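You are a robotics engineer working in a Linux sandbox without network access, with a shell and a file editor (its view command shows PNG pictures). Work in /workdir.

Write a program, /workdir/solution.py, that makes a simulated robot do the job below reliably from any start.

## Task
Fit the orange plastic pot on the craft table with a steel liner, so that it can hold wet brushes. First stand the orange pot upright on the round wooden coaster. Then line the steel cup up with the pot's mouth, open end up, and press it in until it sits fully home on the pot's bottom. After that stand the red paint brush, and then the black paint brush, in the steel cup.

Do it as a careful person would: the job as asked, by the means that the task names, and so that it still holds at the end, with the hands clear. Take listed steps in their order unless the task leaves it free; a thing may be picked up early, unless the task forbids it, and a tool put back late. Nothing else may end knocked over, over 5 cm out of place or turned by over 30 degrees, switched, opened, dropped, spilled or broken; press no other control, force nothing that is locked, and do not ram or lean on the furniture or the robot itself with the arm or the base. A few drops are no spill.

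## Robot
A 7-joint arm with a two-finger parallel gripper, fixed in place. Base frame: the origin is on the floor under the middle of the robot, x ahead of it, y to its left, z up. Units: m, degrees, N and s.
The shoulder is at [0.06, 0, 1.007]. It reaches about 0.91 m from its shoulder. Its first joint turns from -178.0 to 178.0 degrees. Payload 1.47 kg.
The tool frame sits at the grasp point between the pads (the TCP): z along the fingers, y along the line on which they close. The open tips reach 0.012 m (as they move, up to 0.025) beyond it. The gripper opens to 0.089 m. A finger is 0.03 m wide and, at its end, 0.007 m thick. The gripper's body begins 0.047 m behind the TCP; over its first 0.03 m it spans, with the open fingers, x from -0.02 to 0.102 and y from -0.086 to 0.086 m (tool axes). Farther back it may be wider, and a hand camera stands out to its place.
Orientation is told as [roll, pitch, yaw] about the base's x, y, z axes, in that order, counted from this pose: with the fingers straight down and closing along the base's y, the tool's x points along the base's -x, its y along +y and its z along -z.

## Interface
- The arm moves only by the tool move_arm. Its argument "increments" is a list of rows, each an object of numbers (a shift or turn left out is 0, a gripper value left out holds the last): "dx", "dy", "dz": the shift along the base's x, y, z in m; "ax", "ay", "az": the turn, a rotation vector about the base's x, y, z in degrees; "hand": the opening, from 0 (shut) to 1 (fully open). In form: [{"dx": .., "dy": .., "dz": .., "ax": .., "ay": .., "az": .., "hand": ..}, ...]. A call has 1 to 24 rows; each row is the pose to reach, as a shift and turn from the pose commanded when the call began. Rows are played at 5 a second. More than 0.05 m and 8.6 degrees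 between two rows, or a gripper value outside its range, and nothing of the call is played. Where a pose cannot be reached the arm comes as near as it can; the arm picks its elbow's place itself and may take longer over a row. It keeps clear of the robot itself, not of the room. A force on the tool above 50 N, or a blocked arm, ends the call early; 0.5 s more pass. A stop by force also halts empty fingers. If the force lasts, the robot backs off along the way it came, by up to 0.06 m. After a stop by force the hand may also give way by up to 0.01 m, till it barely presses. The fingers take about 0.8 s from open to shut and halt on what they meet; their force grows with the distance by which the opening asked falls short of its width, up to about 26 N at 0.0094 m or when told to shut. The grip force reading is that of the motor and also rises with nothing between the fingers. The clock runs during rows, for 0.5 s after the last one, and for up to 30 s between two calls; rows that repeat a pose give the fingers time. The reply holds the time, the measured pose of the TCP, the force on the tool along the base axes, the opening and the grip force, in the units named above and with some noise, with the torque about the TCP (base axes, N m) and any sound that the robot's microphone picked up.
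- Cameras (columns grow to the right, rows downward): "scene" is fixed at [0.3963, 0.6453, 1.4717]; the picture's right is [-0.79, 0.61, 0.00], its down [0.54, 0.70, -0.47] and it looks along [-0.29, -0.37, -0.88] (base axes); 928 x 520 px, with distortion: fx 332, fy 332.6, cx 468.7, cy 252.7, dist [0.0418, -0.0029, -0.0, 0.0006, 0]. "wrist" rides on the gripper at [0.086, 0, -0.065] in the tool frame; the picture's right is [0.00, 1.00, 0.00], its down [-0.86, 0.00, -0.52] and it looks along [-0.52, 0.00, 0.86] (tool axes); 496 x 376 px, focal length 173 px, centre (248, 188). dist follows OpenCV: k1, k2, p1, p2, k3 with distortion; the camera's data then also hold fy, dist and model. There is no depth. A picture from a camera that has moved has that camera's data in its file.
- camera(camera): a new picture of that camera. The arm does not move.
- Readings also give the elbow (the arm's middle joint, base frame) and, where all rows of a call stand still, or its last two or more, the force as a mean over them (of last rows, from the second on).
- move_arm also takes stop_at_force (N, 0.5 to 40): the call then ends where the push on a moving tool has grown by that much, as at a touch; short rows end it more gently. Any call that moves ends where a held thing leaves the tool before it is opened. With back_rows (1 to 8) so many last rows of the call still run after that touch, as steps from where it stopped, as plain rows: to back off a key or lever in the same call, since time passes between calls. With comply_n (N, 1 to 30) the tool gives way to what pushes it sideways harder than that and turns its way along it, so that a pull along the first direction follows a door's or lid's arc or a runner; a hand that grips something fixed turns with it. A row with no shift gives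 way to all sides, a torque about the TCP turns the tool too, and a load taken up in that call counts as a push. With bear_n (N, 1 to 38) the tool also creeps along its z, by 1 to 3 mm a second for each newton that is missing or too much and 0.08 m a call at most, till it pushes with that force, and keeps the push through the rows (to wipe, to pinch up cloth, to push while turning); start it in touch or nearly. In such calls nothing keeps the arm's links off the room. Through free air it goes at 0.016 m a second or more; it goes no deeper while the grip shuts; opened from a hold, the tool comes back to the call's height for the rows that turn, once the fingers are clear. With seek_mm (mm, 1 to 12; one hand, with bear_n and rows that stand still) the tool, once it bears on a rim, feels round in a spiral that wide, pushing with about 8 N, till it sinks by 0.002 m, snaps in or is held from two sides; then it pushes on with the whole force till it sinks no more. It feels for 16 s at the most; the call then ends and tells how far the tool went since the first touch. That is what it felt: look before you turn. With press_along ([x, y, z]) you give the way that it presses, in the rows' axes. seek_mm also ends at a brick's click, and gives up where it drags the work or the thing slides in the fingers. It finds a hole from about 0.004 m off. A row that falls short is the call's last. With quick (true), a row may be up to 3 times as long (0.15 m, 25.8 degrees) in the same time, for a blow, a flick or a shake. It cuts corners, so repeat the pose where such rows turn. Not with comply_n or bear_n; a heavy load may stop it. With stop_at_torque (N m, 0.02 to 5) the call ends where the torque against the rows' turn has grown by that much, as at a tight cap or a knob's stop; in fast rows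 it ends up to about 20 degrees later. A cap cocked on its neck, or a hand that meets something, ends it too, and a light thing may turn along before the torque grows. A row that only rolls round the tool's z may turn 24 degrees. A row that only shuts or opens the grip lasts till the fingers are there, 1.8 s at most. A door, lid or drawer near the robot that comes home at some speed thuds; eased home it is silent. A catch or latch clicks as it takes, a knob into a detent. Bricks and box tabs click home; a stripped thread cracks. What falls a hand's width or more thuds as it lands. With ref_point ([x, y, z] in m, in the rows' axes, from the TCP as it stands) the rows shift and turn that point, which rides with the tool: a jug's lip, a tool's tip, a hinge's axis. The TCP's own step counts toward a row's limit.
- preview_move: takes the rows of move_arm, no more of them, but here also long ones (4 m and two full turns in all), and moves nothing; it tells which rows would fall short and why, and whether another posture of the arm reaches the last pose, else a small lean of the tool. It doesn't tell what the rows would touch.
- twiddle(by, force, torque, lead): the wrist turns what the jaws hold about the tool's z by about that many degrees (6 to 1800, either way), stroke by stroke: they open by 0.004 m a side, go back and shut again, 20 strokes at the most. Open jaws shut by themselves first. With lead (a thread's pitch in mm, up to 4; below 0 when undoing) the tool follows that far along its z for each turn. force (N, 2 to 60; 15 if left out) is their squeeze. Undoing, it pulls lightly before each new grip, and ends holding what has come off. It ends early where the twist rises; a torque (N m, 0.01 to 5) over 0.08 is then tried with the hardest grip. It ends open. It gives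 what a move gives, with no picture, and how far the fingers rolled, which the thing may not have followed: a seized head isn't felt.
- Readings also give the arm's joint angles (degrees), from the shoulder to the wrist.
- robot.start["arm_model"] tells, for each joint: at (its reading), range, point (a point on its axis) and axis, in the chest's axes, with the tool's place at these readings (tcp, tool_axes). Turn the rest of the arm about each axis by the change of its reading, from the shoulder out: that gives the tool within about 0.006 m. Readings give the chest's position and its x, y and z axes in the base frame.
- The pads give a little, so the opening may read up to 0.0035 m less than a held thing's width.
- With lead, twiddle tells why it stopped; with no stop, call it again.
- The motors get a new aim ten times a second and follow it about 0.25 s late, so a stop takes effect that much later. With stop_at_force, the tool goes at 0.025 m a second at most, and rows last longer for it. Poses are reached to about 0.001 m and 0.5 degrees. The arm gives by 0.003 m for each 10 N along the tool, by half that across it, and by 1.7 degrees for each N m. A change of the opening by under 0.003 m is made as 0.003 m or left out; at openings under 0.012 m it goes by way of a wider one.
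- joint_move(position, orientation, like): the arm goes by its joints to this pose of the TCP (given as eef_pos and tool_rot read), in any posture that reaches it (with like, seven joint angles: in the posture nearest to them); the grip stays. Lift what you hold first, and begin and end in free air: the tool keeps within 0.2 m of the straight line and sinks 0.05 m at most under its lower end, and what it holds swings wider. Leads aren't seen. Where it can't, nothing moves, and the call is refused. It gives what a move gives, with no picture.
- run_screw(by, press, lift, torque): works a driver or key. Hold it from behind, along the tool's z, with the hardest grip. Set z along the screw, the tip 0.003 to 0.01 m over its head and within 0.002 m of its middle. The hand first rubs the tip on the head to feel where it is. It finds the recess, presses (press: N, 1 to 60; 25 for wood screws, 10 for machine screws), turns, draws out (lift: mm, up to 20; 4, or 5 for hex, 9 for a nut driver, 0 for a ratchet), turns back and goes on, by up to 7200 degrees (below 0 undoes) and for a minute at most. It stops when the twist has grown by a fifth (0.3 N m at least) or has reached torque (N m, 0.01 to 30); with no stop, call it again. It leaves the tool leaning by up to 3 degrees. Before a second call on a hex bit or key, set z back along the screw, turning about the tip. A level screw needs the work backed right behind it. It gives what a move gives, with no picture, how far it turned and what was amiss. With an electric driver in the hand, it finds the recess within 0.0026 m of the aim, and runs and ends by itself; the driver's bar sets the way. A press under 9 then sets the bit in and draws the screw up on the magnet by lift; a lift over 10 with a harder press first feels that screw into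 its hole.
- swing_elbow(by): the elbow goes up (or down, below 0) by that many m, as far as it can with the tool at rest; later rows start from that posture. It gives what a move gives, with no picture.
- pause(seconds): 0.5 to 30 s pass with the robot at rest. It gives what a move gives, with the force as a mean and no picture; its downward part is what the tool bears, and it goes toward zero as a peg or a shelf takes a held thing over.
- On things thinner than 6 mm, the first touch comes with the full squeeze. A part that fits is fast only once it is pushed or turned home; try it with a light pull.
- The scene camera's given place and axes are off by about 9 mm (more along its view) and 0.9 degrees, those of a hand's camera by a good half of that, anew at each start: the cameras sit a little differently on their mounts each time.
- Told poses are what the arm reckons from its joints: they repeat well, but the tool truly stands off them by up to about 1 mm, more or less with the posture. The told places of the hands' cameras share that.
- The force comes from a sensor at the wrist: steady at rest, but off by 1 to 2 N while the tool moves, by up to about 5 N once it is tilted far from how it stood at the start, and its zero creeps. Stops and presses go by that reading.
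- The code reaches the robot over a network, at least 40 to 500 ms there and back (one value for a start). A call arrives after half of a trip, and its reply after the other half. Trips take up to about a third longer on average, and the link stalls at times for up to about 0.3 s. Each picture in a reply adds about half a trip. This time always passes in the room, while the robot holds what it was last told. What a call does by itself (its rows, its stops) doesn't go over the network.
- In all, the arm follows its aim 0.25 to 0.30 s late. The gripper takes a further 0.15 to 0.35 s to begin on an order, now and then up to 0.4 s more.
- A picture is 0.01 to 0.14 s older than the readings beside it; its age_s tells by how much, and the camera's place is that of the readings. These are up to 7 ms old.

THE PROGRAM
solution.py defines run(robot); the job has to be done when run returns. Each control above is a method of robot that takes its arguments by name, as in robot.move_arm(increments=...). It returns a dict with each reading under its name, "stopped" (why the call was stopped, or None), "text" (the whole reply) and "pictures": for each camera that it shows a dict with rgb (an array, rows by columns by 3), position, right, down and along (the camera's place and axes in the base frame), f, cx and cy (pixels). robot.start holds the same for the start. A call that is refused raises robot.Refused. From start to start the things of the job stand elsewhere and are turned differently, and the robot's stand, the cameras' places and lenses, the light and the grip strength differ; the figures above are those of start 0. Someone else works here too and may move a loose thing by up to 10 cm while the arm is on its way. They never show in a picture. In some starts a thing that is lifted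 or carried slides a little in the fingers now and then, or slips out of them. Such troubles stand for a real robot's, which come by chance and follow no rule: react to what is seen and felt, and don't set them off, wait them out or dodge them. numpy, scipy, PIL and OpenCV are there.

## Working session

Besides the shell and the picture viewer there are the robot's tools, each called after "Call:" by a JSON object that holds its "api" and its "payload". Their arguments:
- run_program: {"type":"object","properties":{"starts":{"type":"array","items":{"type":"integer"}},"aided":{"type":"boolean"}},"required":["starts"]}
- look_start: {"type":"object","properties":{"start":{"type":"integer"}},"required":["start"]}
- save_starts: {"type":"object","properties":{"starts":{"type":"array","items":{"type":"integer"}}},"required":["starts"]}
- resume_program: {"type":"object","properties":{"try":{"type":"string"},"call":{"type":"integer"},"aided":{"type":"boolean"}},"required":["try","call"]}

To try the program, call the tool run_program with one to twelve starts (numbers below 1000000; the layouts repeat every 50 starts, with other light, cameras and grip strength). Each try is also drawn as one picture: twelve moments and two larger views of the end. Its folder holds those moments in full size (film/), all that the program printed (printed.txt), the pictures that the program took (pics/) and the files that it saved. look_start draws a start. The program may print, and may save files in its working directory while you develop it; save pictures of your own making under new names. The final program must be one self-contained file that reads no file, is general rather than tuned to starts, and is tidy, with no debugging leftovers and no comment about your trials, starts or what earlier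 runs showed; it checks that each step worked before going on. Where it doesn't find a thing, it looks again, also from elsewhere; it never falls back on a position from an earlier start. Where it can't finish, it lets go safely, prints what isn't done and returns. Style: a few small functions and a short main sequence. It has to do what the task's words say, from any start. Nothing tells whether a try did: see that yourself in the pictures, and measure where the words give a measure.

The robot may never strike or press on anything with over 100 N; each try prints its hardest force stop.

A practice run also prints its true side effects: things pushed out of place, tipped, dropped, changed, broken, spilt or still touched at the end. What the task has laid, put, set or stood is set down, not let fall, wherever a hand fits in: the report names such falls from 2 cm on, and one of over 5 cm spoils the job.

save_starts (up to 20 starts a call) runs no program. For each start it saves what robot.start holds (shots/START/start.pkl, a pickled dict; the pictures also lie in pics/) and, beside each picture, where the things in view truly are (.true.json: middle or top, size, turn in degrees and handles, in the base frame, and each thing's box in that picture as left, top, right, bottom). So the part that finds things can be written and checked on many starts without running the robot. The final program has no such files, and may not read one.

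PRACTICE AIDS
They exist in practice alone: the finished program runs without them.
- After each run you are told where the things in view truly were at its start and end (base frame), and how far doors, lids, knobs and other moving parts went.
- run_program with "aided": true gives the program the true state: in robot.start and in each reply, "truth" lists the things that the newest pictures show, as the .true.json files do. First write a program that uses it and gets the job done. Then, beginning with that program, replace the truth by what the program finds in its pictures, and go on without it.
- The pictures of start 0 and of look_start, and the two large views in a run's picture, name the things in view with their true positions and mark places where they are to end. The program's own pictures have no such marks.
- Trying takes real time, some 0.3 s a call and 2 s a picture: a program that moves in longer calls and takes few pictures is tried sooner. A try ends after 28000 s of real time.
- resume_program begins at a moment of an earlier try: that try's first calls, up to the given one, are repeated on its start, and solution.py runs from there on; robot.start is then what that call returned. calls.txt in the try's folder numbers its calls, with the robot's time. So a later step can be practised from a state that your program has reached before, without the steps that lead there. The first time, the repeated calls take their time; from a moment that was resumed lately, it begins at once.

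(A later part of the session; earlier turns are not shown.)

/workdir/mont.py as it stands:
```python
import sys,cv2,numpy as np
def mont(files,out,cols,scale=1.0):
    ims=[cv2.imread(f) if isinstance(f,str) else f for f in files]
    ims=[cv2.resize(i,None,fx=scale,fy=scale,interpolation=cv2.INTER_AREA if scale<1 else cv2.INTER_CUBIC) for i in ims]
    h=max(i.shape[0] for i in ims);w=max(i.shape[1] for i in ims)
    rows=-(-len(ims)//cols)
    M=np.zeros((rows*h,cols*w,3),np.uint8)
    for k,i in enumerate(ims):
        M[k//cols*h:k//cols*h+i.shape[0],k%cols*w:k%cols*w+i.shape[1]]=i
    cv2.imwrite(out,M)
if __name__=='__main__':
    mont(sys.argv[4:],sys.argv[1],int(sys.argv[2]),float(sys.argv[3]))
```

View /workdir/m1.png

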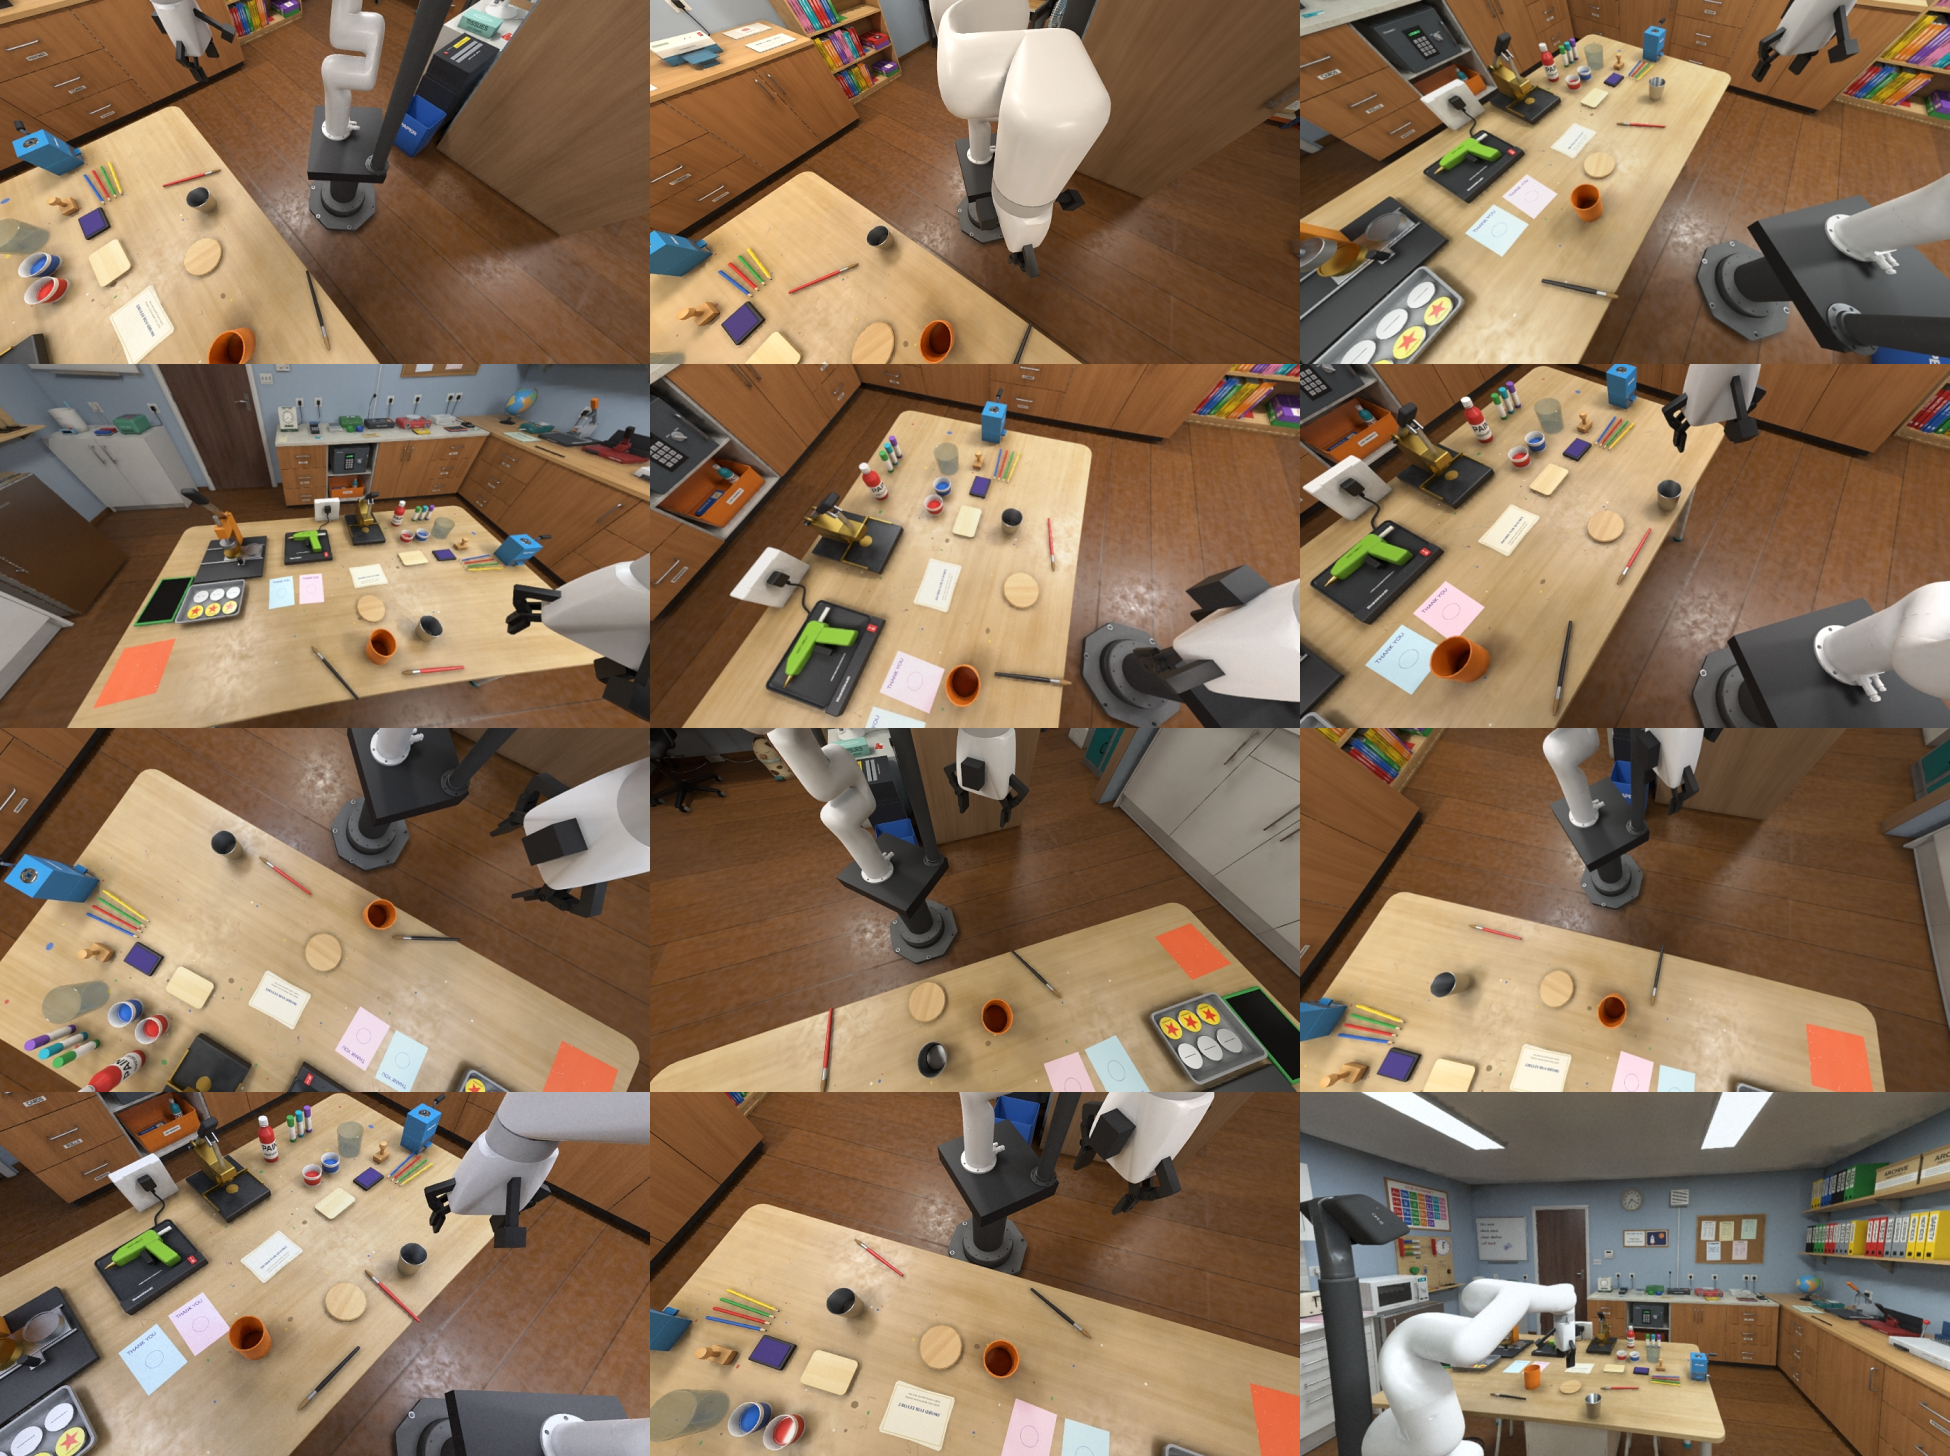

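View /workdir/m2.png

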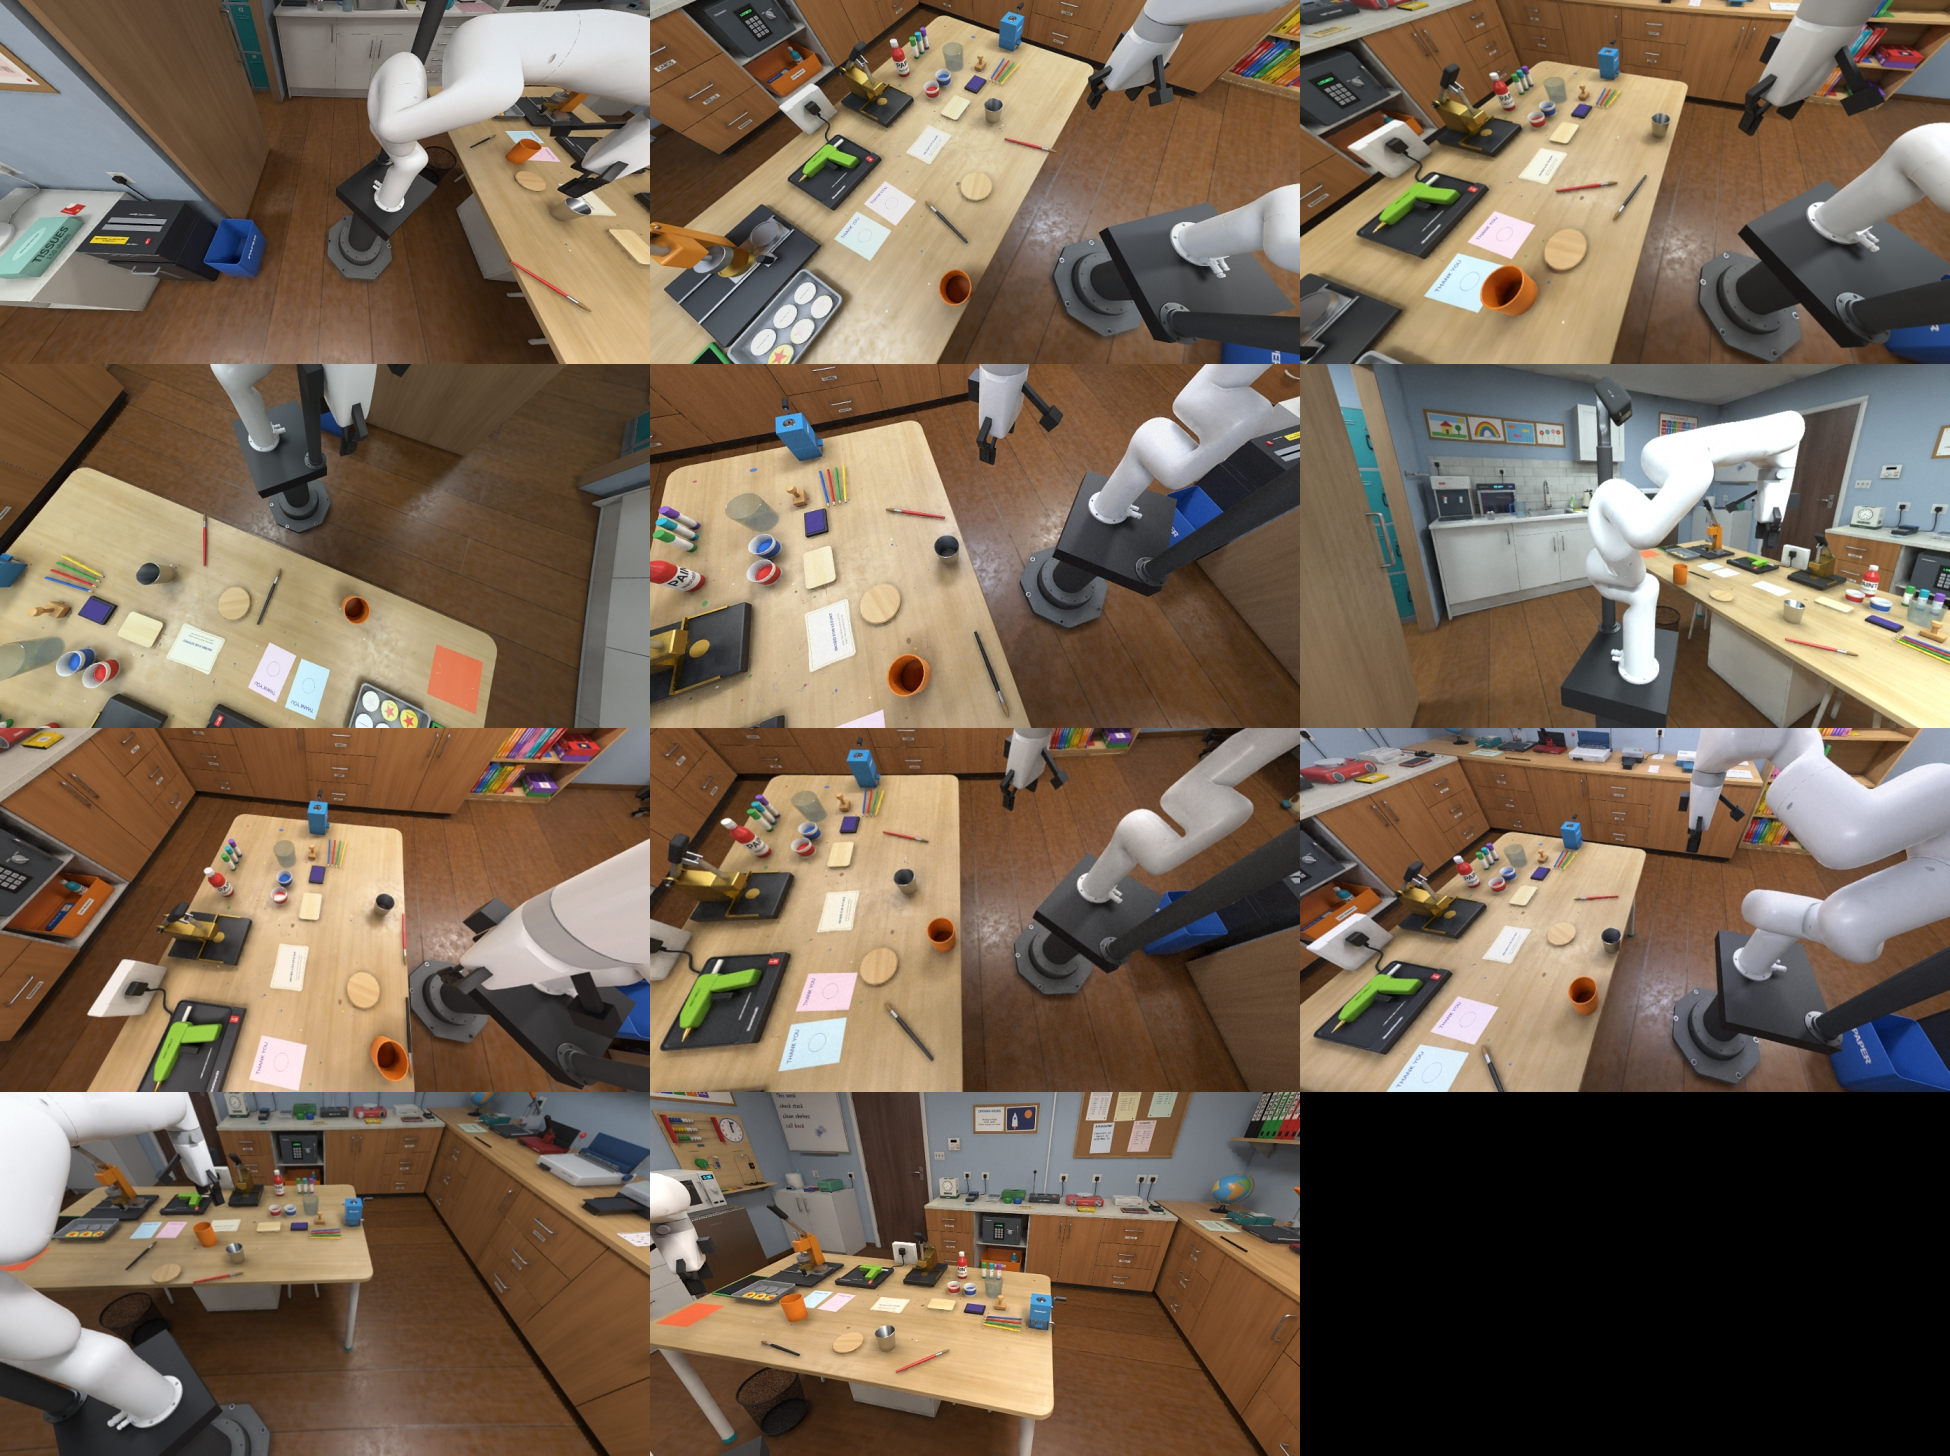

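```bash
cd /workdir; mkdir -p dev; cat > dev/base.py <<'E'
import numpy as np, cv2, pickle
from scipy.spatial.transform import Rotation as Rot
R0=np.diag([-1.,1.,-1.])
def rot_of(rpy): return Rot.from_euler('xyz',rpy,degrees=True).as_matrix()@R0
def rpy_of(R): return Rot.from_matrix(R@R0.T).as_euler('xyz',degrees=True)
def rv(v): return Rot.from_rotvec(np.radians(v)).as_matrix()
class Arm:
    def __init__(s,robot):
        s.r=robot; s.last=robot.start; s.hand=None
    @property
    def p(s): return np.array(s.last['eef_pos'])
    @property
    def R(s): return rot_of(s.last['tool_rot'])
    def go(s,p,R=None,hand=None,step=0.04,astep=8,hold=0,**kw):
        p0,Rs=s.p,s.R
        R=Rs if R is None else R
        d=np.array(p)-p0; w=np.degrees(Rot.from_matrix(R@Rs.T).as_rotvec())
        n=int(max(1,np.ceil(np.linalg.norm(d)/step),np.ceil(np.linalg.norm(w)/astep)))
        while n>0:
            m=min(n,24-hold)
            rows=[]
            for k in list(range(1,m+1))+[m]*hold:
                a=d*k/n;b=w*k/n
                row=dict(dx=a[0],dy=a[1],dz=a[2],ax=b[0],ay=b[1],az=b[2])
                if hand is not None: row['hand']=hand
                rows.append({k:float(v) for k,v in row.items()})
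            s.last=s.r.move_arm(increments=rows,**kw)
            if s.last['stopped']: print('STOP',s.last['stopped']); break
            d=d*(n-m)/n; w=w*(n-m)/n; n-=m
        return s.last
    def grip(s,h):
        s.last=s.r.move_arm(increments=[dict(hand=float(h))]); return s.last
    def show(s,tag=''):
        l=s.last; print(tag,l['clock'],l['eef_pos'],l['tool_rot'],'F',l['force'],'T',l['ft_torque'],'gap',l['finger_gap'],l['grip_force'],l['stopped'])
def tool(az,tilt=0,spin=0):
    return rv([0,0,az])@rv([0,-tilt,0])@rv([0,0,spin])@R0
E
cat > dev/e1.py <<'E'
def run(robot):
    a=Arm(robot)
    T={t['name']:np.array(t['centre']) for t in robot.start['truth']}
    print(robot.start['truth'])
    for n in ['pencil cup','steel cup']:
        c=T[n]; az=np.degrees(np.arctan2(c[1],c[0]-.06)); u=np.array([np.cos(np.radians(az)),np.sin(np.radians(az)),0])
        r=a.go([c[0],c[1],0.98],tool(az)); print(r['text'], r['pictures'].keys())
        a.go([c[0],c[1],0.87 if n[0]=='p' else 0.85],tool(az))
        r=robot.camera(camera='wrist'); print(r['text'],r.keys())
        a.go(np.array([c[0],c[1],0.87 if n[0]=='p' else 0.85])+u*0.07,tool(az))
        r=robot.camera(camera='wrist')
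        a.go([c[0],c[1],0.98],tool(az))
        a.go(np.array([c[0],c[1],0.90])-u*0.07,tool(az))
        a.go(np.array([c[0],c[1],0.80])-u*0.07,tool(az))
        r=robot.camera(camera='wrist')
        a.go(np.array([c[0],c[1],0.98])-u*0.07,tool(az))
E
cat dev/base.py dev/e1.py > solution.py
```

```text
(no output)
```

Call:
{"api": "run_program", "payload": {"starts": [13], "aided": true}}

```text
start 13: the program ran to its end; ended at 24 s after 20 calls; force stops 0; side effects: none; picture: runs/003_start13/film.png
truly, at the start (base frame, m): pencil cup middle [0.252, 0.509, 0.788], turned 24.0 degrees; wooden coaster middle [0.429, 0.573, 0.746], turned -49.0 degrees; steel cup middle [0.62, 0.204, 0.778], turned 79.0 degrees; paint brush middle [0.485, 0.32, 0.745], turned -51.0 degrees; paint brush middle [0.124, 0.611, 0.745], turned -17.0 degrees
truly, at the end (base frame, m): pencil cup middle [0.252, 0.509, 0.788], turned 24.0 degrees; wooden coaster middle [0.429, 0.573, 0.746], turned -49.0 degrees; steel cup middle [0.62, 0.204, 0.778], turned 79.0 degrees; paint brush middle [0.485, 0.32, 0.745], turned -51.0 degrees; paint brush middle [0.124, 0.611, 0.745], turned -17.0 degrees
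truly, parts that move: glue gun stand switch turns from -12 (shut) to 12 (open) degrees: -12 at the start, -12 to -12 on the way, -12 at the end; shavings drawer slides from 0 (shut) to 60 (open) mm: 0 at the start, 0 to 0 on the way, 0 at the end; sharpener crank turns from 0 (shut) to 360 (open) degrees: -0 at the start, -0 to -0 on the way, -0 at the end
[{'name': 'pencil cup', 'centre': [0.252, 0.509, 0.788], 'size': [0.08, 0.078, 0.095], 'yaw': 24.0, 'tilt': 0, 'foot_top_z': [0.74, 0.835]}, {'name': 'wooden coaster', 'centre': [0.429, 0.573, 0.746], 'size': [0.11, 0.11, 0.012], 'yaw': -49.0, 'tilt': 0, 'foot_top_z': [0.74, 0.752]}, {'name': 'steel cup', 'centre': [0.62, 0.204, 0.778], 'size': [0.07, 0.068, 0.075], 'yaw': 79.0, 'tilt': 0, 'foot_top_z': [0.74, 0.815]}, {'name': 'paint brush', 'centre': [0.485, 0.32, 0.745], 'size': [0.2, 0.013, 0.011], 'yaw': -51.0, 'tilt': 0, 'foot_top_z': [0.74, 0.751]}, {'name': 'paint brush', 'centre': [0.124, 0.611, 0.745], 'size': [0.2, 0.013, 0.011], 'yaw': -17.0, 'tilt': 0, 'foot_top_z': [0.74, 0.751]}]
clock: 2.6
eef_pos: [0.251, 0.5092, 0.9808]
tool_rot: [0.0, -0.1, 69.7]
force: [-0.1, 0.3, 0.1]
ft_torque: [-0.04, 0.0, 0.02]
finger_gap: 0.0887
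grip_force: 0.0
joint angles: [45.0, 15.2, 27.8, 97.5, -7.5, 69.0, -175.1]
elbow: [0.1292, 0.1032, 1.2781]
joints allow a turn about the tool's z of: [360.0, 0.0]
chest position: [-0.0, -0.0, 1.007]
chest axes: [[1.0, 0.0, 0.0], [0.0, 1.0, -0.0001], [0.0, 0.0001, 1.0]] dict_keys([])
taken dict_keys(['stopped', 'text', 'taken', 'truth', 'pictures'])
clock: 14.6
eef_pos: [0.6208, 0.2034, 0.9803]
tool_rot: [0.0, -0.2, 20.0]
force: [-0.1, 0.2, -0.2]
ft_torque: [-0.04, -0.02, 0.03]
finger_gap: 0.0887
grip_force: 0.1
joint angles: [-22.9, 39.6, 63.3, 80.6, -35.3, 80.8, -159.7]
elbow: [0.2671, -0.0369, 1.2181]
joints allow a turn about the tool's z of: [350.0, -20.0]
chest position: [-0.0, -0.0001, 1.007]
chest axes: [[1.0, -0.0001, 0.0], [0.0001, 1.0, 0.0], [0.0, 0.0, 1.0]] dict_keys([])
taken dict_keys(['stopped', 'text', 'taken', 'truth', 'pictures'])
```

```bash
cd /workdir; ls runs/003_start13 runs/003_start13/pics; cat runs/003_start13/calls.txt | cut -c1-200 | head -8; python3 mont.py m1.png 3 1.3 $(ls runs/003_start13/pics/*wrist.png | tail -6)
```

```text
runs/003_start13:
calls.txt
film
film.png
pics
printed.txt
solution.py

runs/003_start13/pics:
000_scene.json
000_scene.png
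000_wrist.json
000_wrist.png
003_wrist.json
003_wrist.png
006_wrist.json
006_wrist.png
010_wrist.json
010_wrist.png
015_wrist.json
015_wrist.png
018_wrist.json
018_wrist.png
022_wrist.json
022_wrist.png
1 2.6 s move_arm
2 3.9 s move_arm
3 4.0 s camera
4 5.1 s move_arm
5 5.3 s camera
6 6.9 s move_arm
7 8.2 s move_arm
8 9.5 s move_arm
```

View /workdir/m1.png

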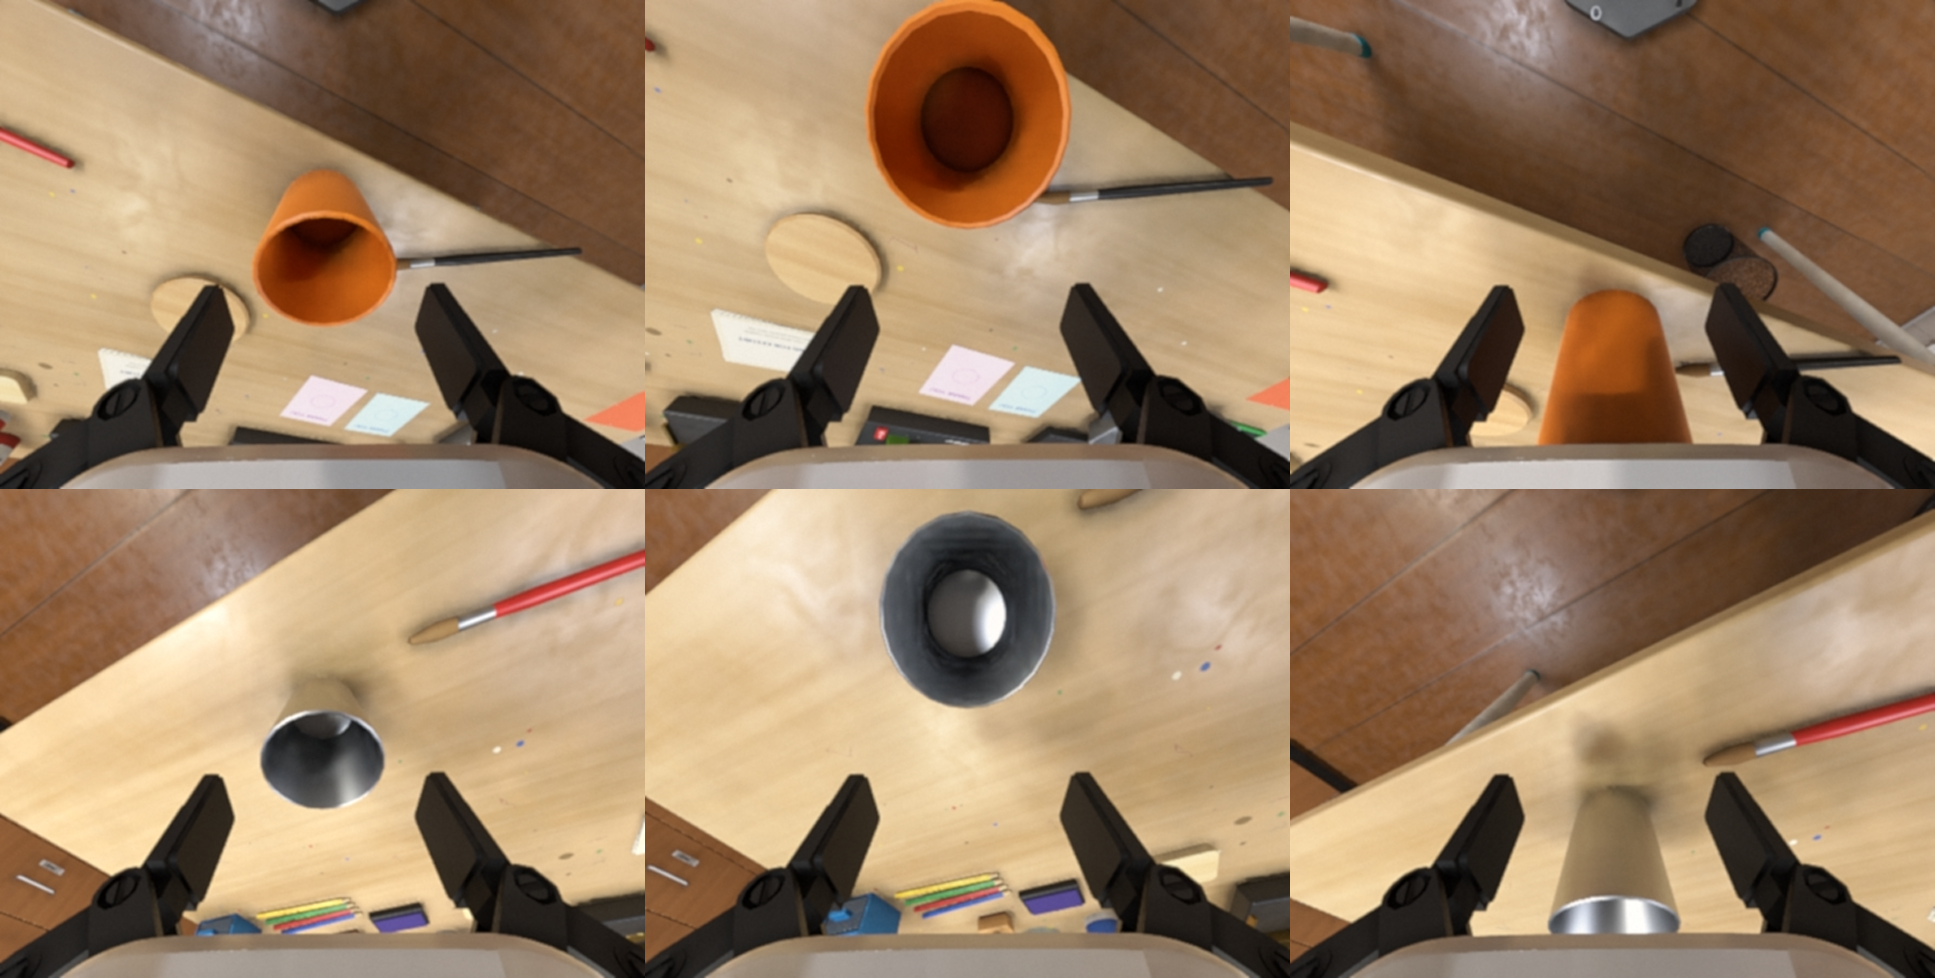

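View /workdir/runs/003_start13/film.png

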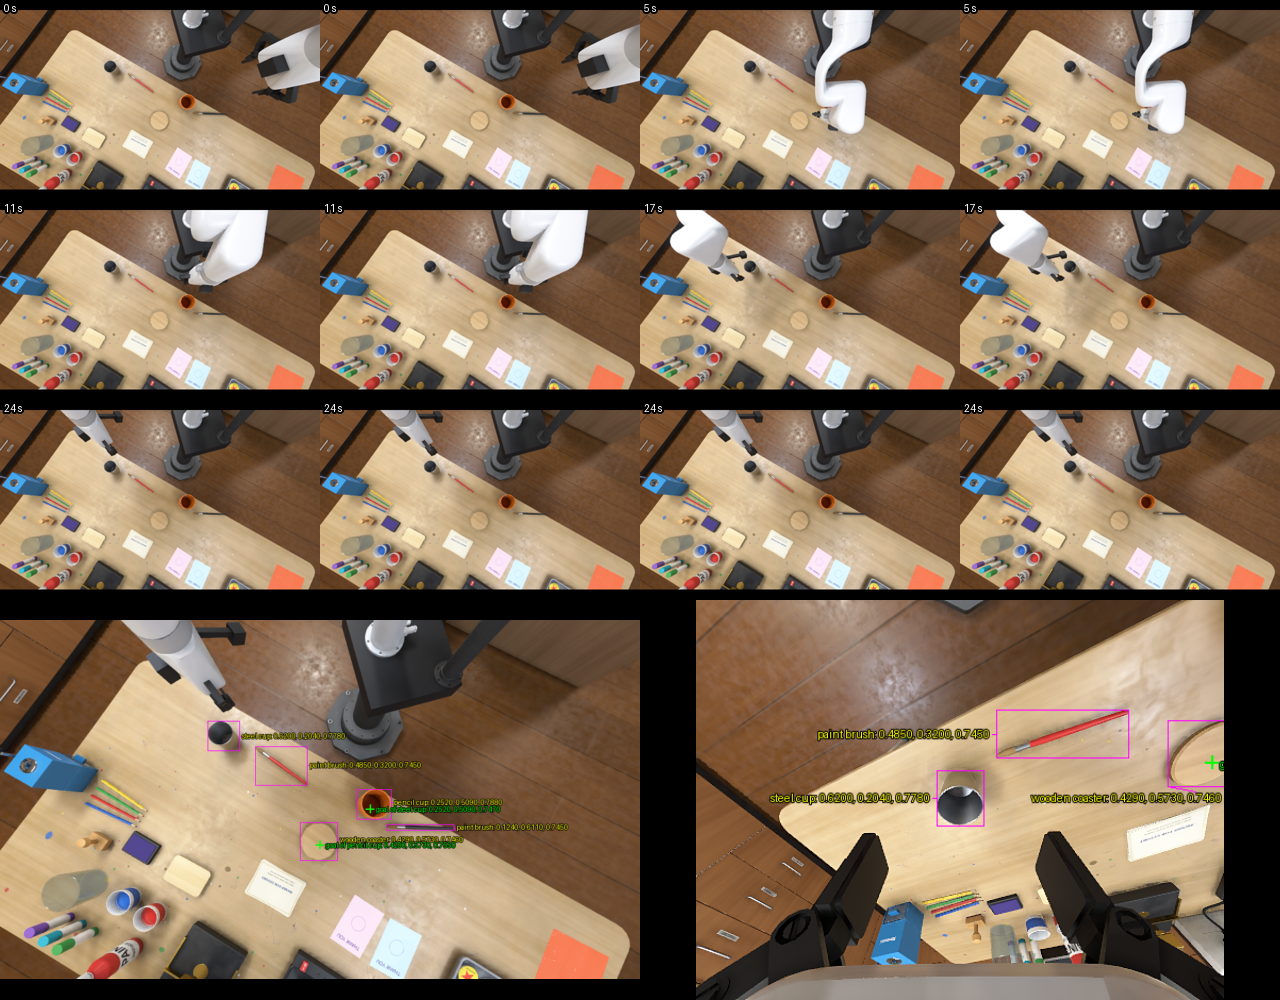

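```bash
cd /workdir; cat > util.py <<'E'
import json,cv2,numpy as np
def load(f):
    f=f.replace('.png','').replace('.json','')
    c=json.load(open(f+'.json')); c={k:(np.array(v) if isinstance(v,list) else v) for k,v in c.items()}
    c['rgb']=cv2.imread(f+'.png')[:,:,::-1].copy(); return c
def proj(c,P):
    d=np.asarray(P,float)-c['position']; z=d@c['along']; x=d@c['right']/z; y=d@c['down']/z
    if 'dist' in c:
        k1,k2,p1,p2,k3=c['dist']; r=x*x+y*y; g=1+k1*r+k2*r*r+k3*r**3
        x,y=x*g+2*p1*x*y+p2*(r+2*x*x),y*g+p1*(r+2*y*y)+2*p2*x*y
    return np.stack([c['f']*x+c['cx'],c.get('fy',c['f'])*y+c['cy']],-1)
def ortho(c,ctr,z,half,res):
    g=np.arange(-half,half+1e-9,res); X,Y=np.meshgrid(ctr[0]+g,ctr[1]-g)
    uv=proj(c,np.stack([X,Y,np.full_like(X,z)],-1)).astype(np.float32)
    return cv2.remap(c['rgb'],uv[...,0]-.5,uv[...,1]-.5,cv2.INTER_CUBIC)
E
python3 -c "
from util import *; from mont import mont
ims=[]
for f,ctr,zs in [('006',(.252,.509),(.835,.744)),('015',(.62,.204),(.815,)),('018',(.62,.204),(.815,.742))]:
    c=load('runs/003_start13/pics/'+f+'_wrist')
    for z in zs:
        im=ortho(c,ctr,z,0.05,0.0002)[:,:,::-1].copy()
        for k in range(0,501,25): cv2.line(im,(k,245),(k,255),(0,255,0)); cv2.line(im,(245,k),(255,k),(0,255,0))
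        ims.append(im)
c=load('runs/003_start13/pics/022_wrist'); print(c['position'])
ims.append(cv2.resize(c['rgb'][200:367,165:332,::-1],None,fx=3,fy=3,interpolation=cv2.INTER_CUBIC))
mont(ims,'m1.png',3)
"
```

```text
[0.4737 0.152  0.8653]
```

View /workdir/m1.png

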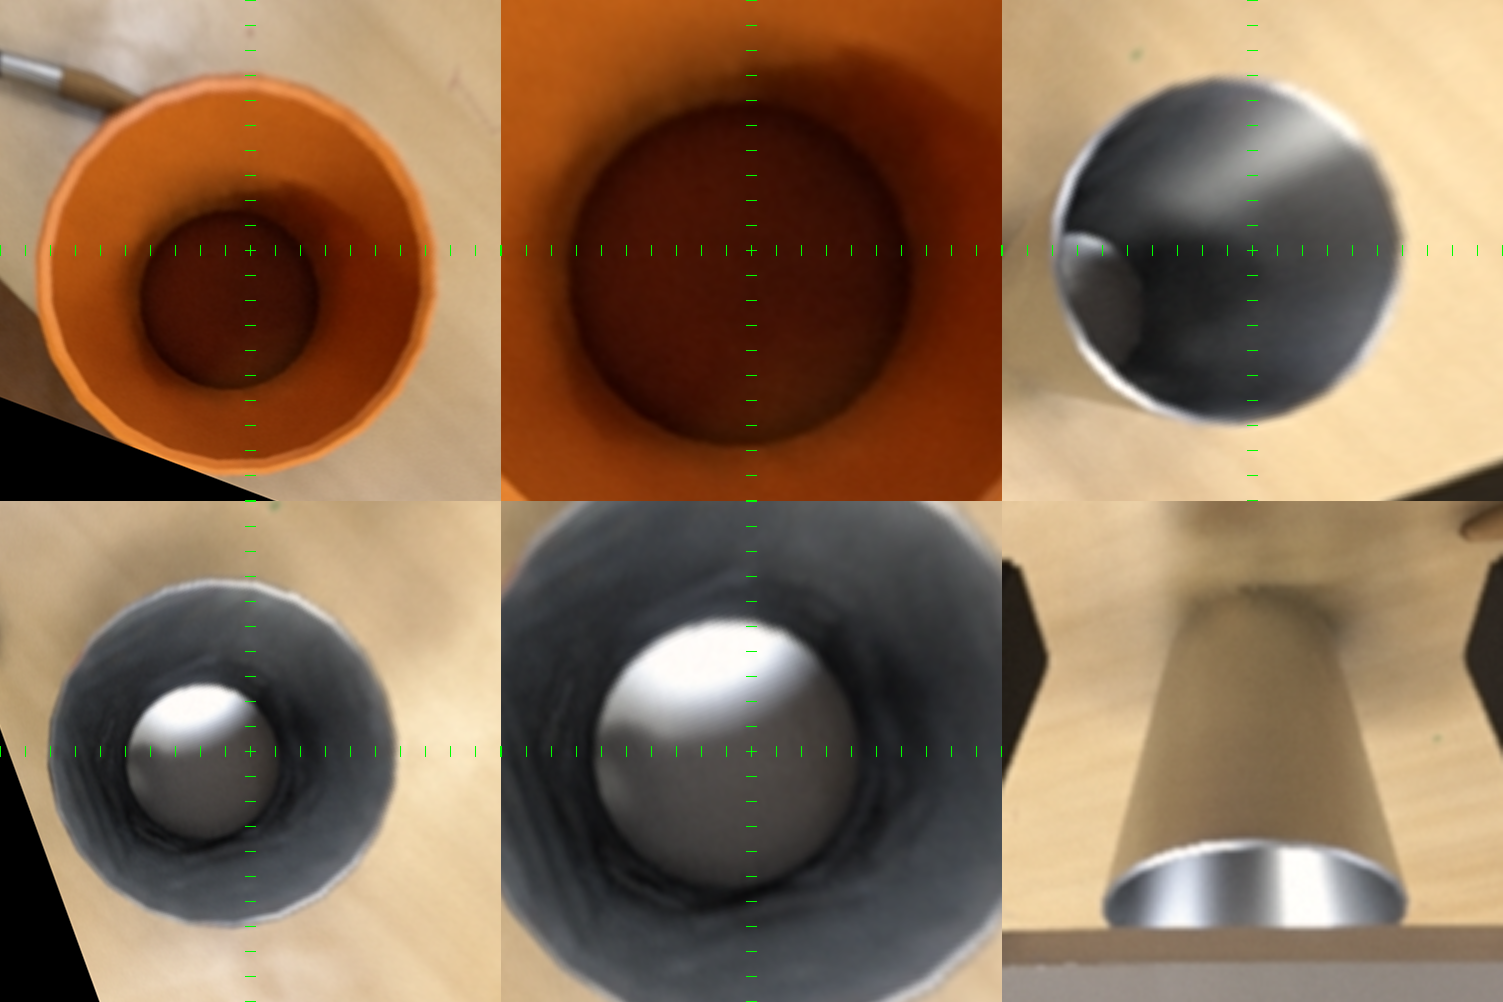

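```bash
cd /workdir; cat > dev/e2.py <<'E'
def azof(c): return np.degrees(np.arctan2(c[1],c[0]-.06))
def run(robot):
    a=Arm(robot)
    T={t['name']:np.array(t['centre']) for t in robot.start['truth']}
    P,C,K=T['pencil cup'],T['wooden coaster'],T['steel cup']
    az=azof(P)
    a.last=robot.joint_move(position=[P[0],P[1],1.0],orientation=list(rpy_of(tool(az,0,180))),like=[az,0,0,80,0,80,0]); print(a.last['text'])
    a.go([P[0],P[1],0.87]); a.go([P[0],P[1],0.822],step=0.01); a.show('at pot')
    a.grip(0); a.show('grip'); robot.camera(camera='wrist')
    print(robot.pause(seconds=1)['force'])
    a.go([P[0],P[1],0.86]); a.show('lift');print(robot.pause(seconds=1)['force'])
    a.go([C[0],C[1],0.86],tool(azof(C),0,180)); robot.camera(camera='wrist')
    a.go([C[0],C[1],0.82],step=0.005,stop_at_force=4); a.show('down'); print(a.last['text'])
    a.grip(1); a.go([C[0],C[1],0.93]); a.show('up')
    a.go([K[0],K[1],0.93],tool(azof(K),0,180),hand=0.3)
    for z in [0.835,0.825,0.815,0.805]:
        a.go([K[0],K[1],z],hand=0.3,step=0.01,stop_at_force=5); a.show('in %.3f'%z)
        a.grip(0.7); a.show('  open'); robot.camera(camera='wrist'); a.grip(0.3)
    a.go([K[0],K[1],0.82]);a.grip(0.7); a.show('  open')
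    a.go([K[0],K[1],0.95]); a.show('lift'); print(robot.pause(seconds=1)['force']); r=robot.camera(camera='wrist'); print(r['truth'])
    a.go([C[0],C[1],0.95],tool(azof(C),0,180));a.show('over'); r=robot.camera(camera='wrist'); print(r['truth'])
    for z in [0.90,0.87,0.85,0.84,0.835,0.83,0.825]:
        a.go([C[0],C[1],z],step=0.005,stop_at_force=15); a.show('down')
        if a.last['stopped']: break
    print(a.last['text'])
    r=robot.camera(camera='wrist'); print(r['truth'])
    a.grip(0.3); a.go([C[0],C[1],0.93]); r=robot.camera(camera='wrist'); print(r['truth'])
E
cat dev/base.py dev/e2.py > solution.py
```

```text
(no output)
```

Call:
{"api": "run_program", "payload": {"starts": [13], "aided": true}}

```text
start 13: the program ran to its end; ended at 64 s after 44 calls; force stops 0; side effects: none; picture: runs/004_start13/film.png
truly, at the start (base frame, m): pencil cup middle [0.252, 0.509, 0.788], turned 24.0 degrees; wooden coaster middle [0.429, 0.573, 0.746], turned -49.0 degrees; steel cup middle [0.62, 0.204, 0.778], turned 79.0 degrees; paint brush middle [0.485, 0.32, 0.745], turned -51.0 degrees; paint brush middle [0.124, 0.611, 0.745], turned -17.0 degrees
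truly, at the end (base frame, m): pencil cup middle [0.44, 0.566, 0.8], turned 12.0 degrees; wooden coaster middle [0.429, 0.573, 0.746], turned -49.0 degrees; steel cup middle [0.61, 0.234, 0.778], turned 77.0 degrees; paint brush middle [0.485, 0.32, 0.745], turned -51.0 degrees; paint brush middle [0.124, 0.611, 0.745], turned -17.0 degrees; award card middle [0.587, 0.672, 0.742], turned -41.0 degrees; award card middle [0.587, 0.672, 0.741], turned -43.0 degrees; award card middle [0.587, 0.672, 0.74], turned -45.0 degrees; greeting card middle [0.382, 0.834, 0.74], turned -47.0 degrees; glue gun stand switch middle [0.55, 0.882, 0.771], turned to -12.0 degrees (shut -12.0, open 12.0); greeting card middle [0.293, 0.923, 0.74], turned -42.0 degrees; wooden door plaque middle [0.824, 0.57, 0.746], turned 137.0 degrees
truly, parts that move: glue gun stand switch turns from -12 (shut) to 12 (open) degrees: -12 at the start, -12 to -12 on the way, -12 at the end
, 0.001], 'yaw': -47.0, 'tilt': 0, 'foot_top_z': [0.74, 0.741]}, {'name': 'glue gun stand switch', 'centre': [0.55, 0.882, 0.771], 'handles': [[0.549, 0.882, 0.775]], 'moves': 'turns', 'axis': [-0.71, 0.71, 0.0], 'pivot': [0.55, 0.882, 0.769], 'now': -12.0, 'shut_open': [-12.0, 12.0]}, {'name': 'greeting card', 'centre': [0.293, 0.923, 0.74], 'size': [0.1, 0.14, 0.001], 'yaw': -42.0, 'tilt': 0, 'foot_top_z': [0.74, 0.741]}, {'name': 'wooden door plaque', 'centre': [0.824, 0.57, 0.746], 'size': [0.12, 0.08, 0.012], 'yaw': 137.0, 'tilt': 0, 'foot_top_z': [0.74, 0.752]}, {'name': 'glue gun stand', 'centre': [0.553, 1.006, 0.754], 'size': [0.23, 0.215, 0.028], 'yaw': -45.0, 'tilt': 0, 'foot_top_z': [0.74, 0.768]}]
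[{'name': 'pencil cup', 'centre': [0.44, 0.566, 0.8], 'size': [0.08, 0.078, 0.095], 'yaw': 12.0, 'tilt': 0, 'foot_top_z': [0.752, 0.847]}, {'name': 'wooden coaster', 'centre': [0.429, 0.573, 0.746], 'size': [0.11, 0.11, 0.012], 'yaw': -49.0, 'tilt': 0, 'foot_top_z': [0.74, 0.752]}, {'name': 'steel cup', 'centre': [0.61, 0.234, 0.778], 'size': [0.07, 0.068, 0.075], 'yaw': 77.0, 'tilt': 0, 'foot_top_z': [0.74, 0.815]}, {'name': 'paint brush', 'centre': [0.485, 0.32, 0.745], 'size': [0.2, 0.013, 0.011], 'yaw': -51.0, 'tilt': 0, 'foot_top_z': [0.74, 0.751]}, {'name': 'paint brush', 'centre': [0.124, 0.611, 0.745], 'size': [0.2, 0.013, 0.011], 'yaw': -17.0, 'tilt': 0, 'foot_top_z': [0.74, 0.751]}, {'name': 'award card', 'centre': [0.587, 0.672, 0.742], 'size': [0.148, 0.105, 0.001], 'yaw': -41.0, 'tilt': 0, 'foot_top_z': [0.742, 0.742]}, {'name': 'award card', 'centre': [0.587, 0.672, 0.741], 'size': [0.148, 0.105, 0.001], 'yaw': -43.0, 'tilt': 0, 'foot_top_z': [0.741, 0.742]}, {'name': 'award card', 'centre': [0.587, 0.672, 0.74], 'size': [0.148, 0.105, 0.001], 'yaw': -45.0, 'tilt': 0, 'foot_top_z': [0.74, 0.741]}, {'name': 'greeting card', 'centre': [0.382, 0.834, 0.74], 'size': [0.1, 0.14, 0.001], 'yaw': -47.0, 'tilt': 0, 'foot_top_z': [0.74, 0.741]}, {'name': 'glue gun stand switch', 'centre': [0.55, 0.882, 0.771], 'handles': [[0.549, 0.882, 0.775]], 'moves': 'turns', 'axis': [-0.71, 0.71, 0.0], 'pivot': [0.55, 0.882, 0.769], 'now': -12.0, 'shut_open': [-12.0, 12.0]}, {'name': 'greeting card', 'centre': [0.293, 0.923, 0.74], 'size': [0.1, 0.14, 0.001], 'yaw': -42.0, 'tilt': 0, 'foot_top_z': [0.74, 0.741]}, {'name': 'wooden door plaque', 'centre': [0.824, 0.57, 0.746], 'size': [0.12, 0.08, 0.012], 'yaw': 137.0, 'tilt': 0, 'foot_top_z': [0.74, 0.752]}]
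```

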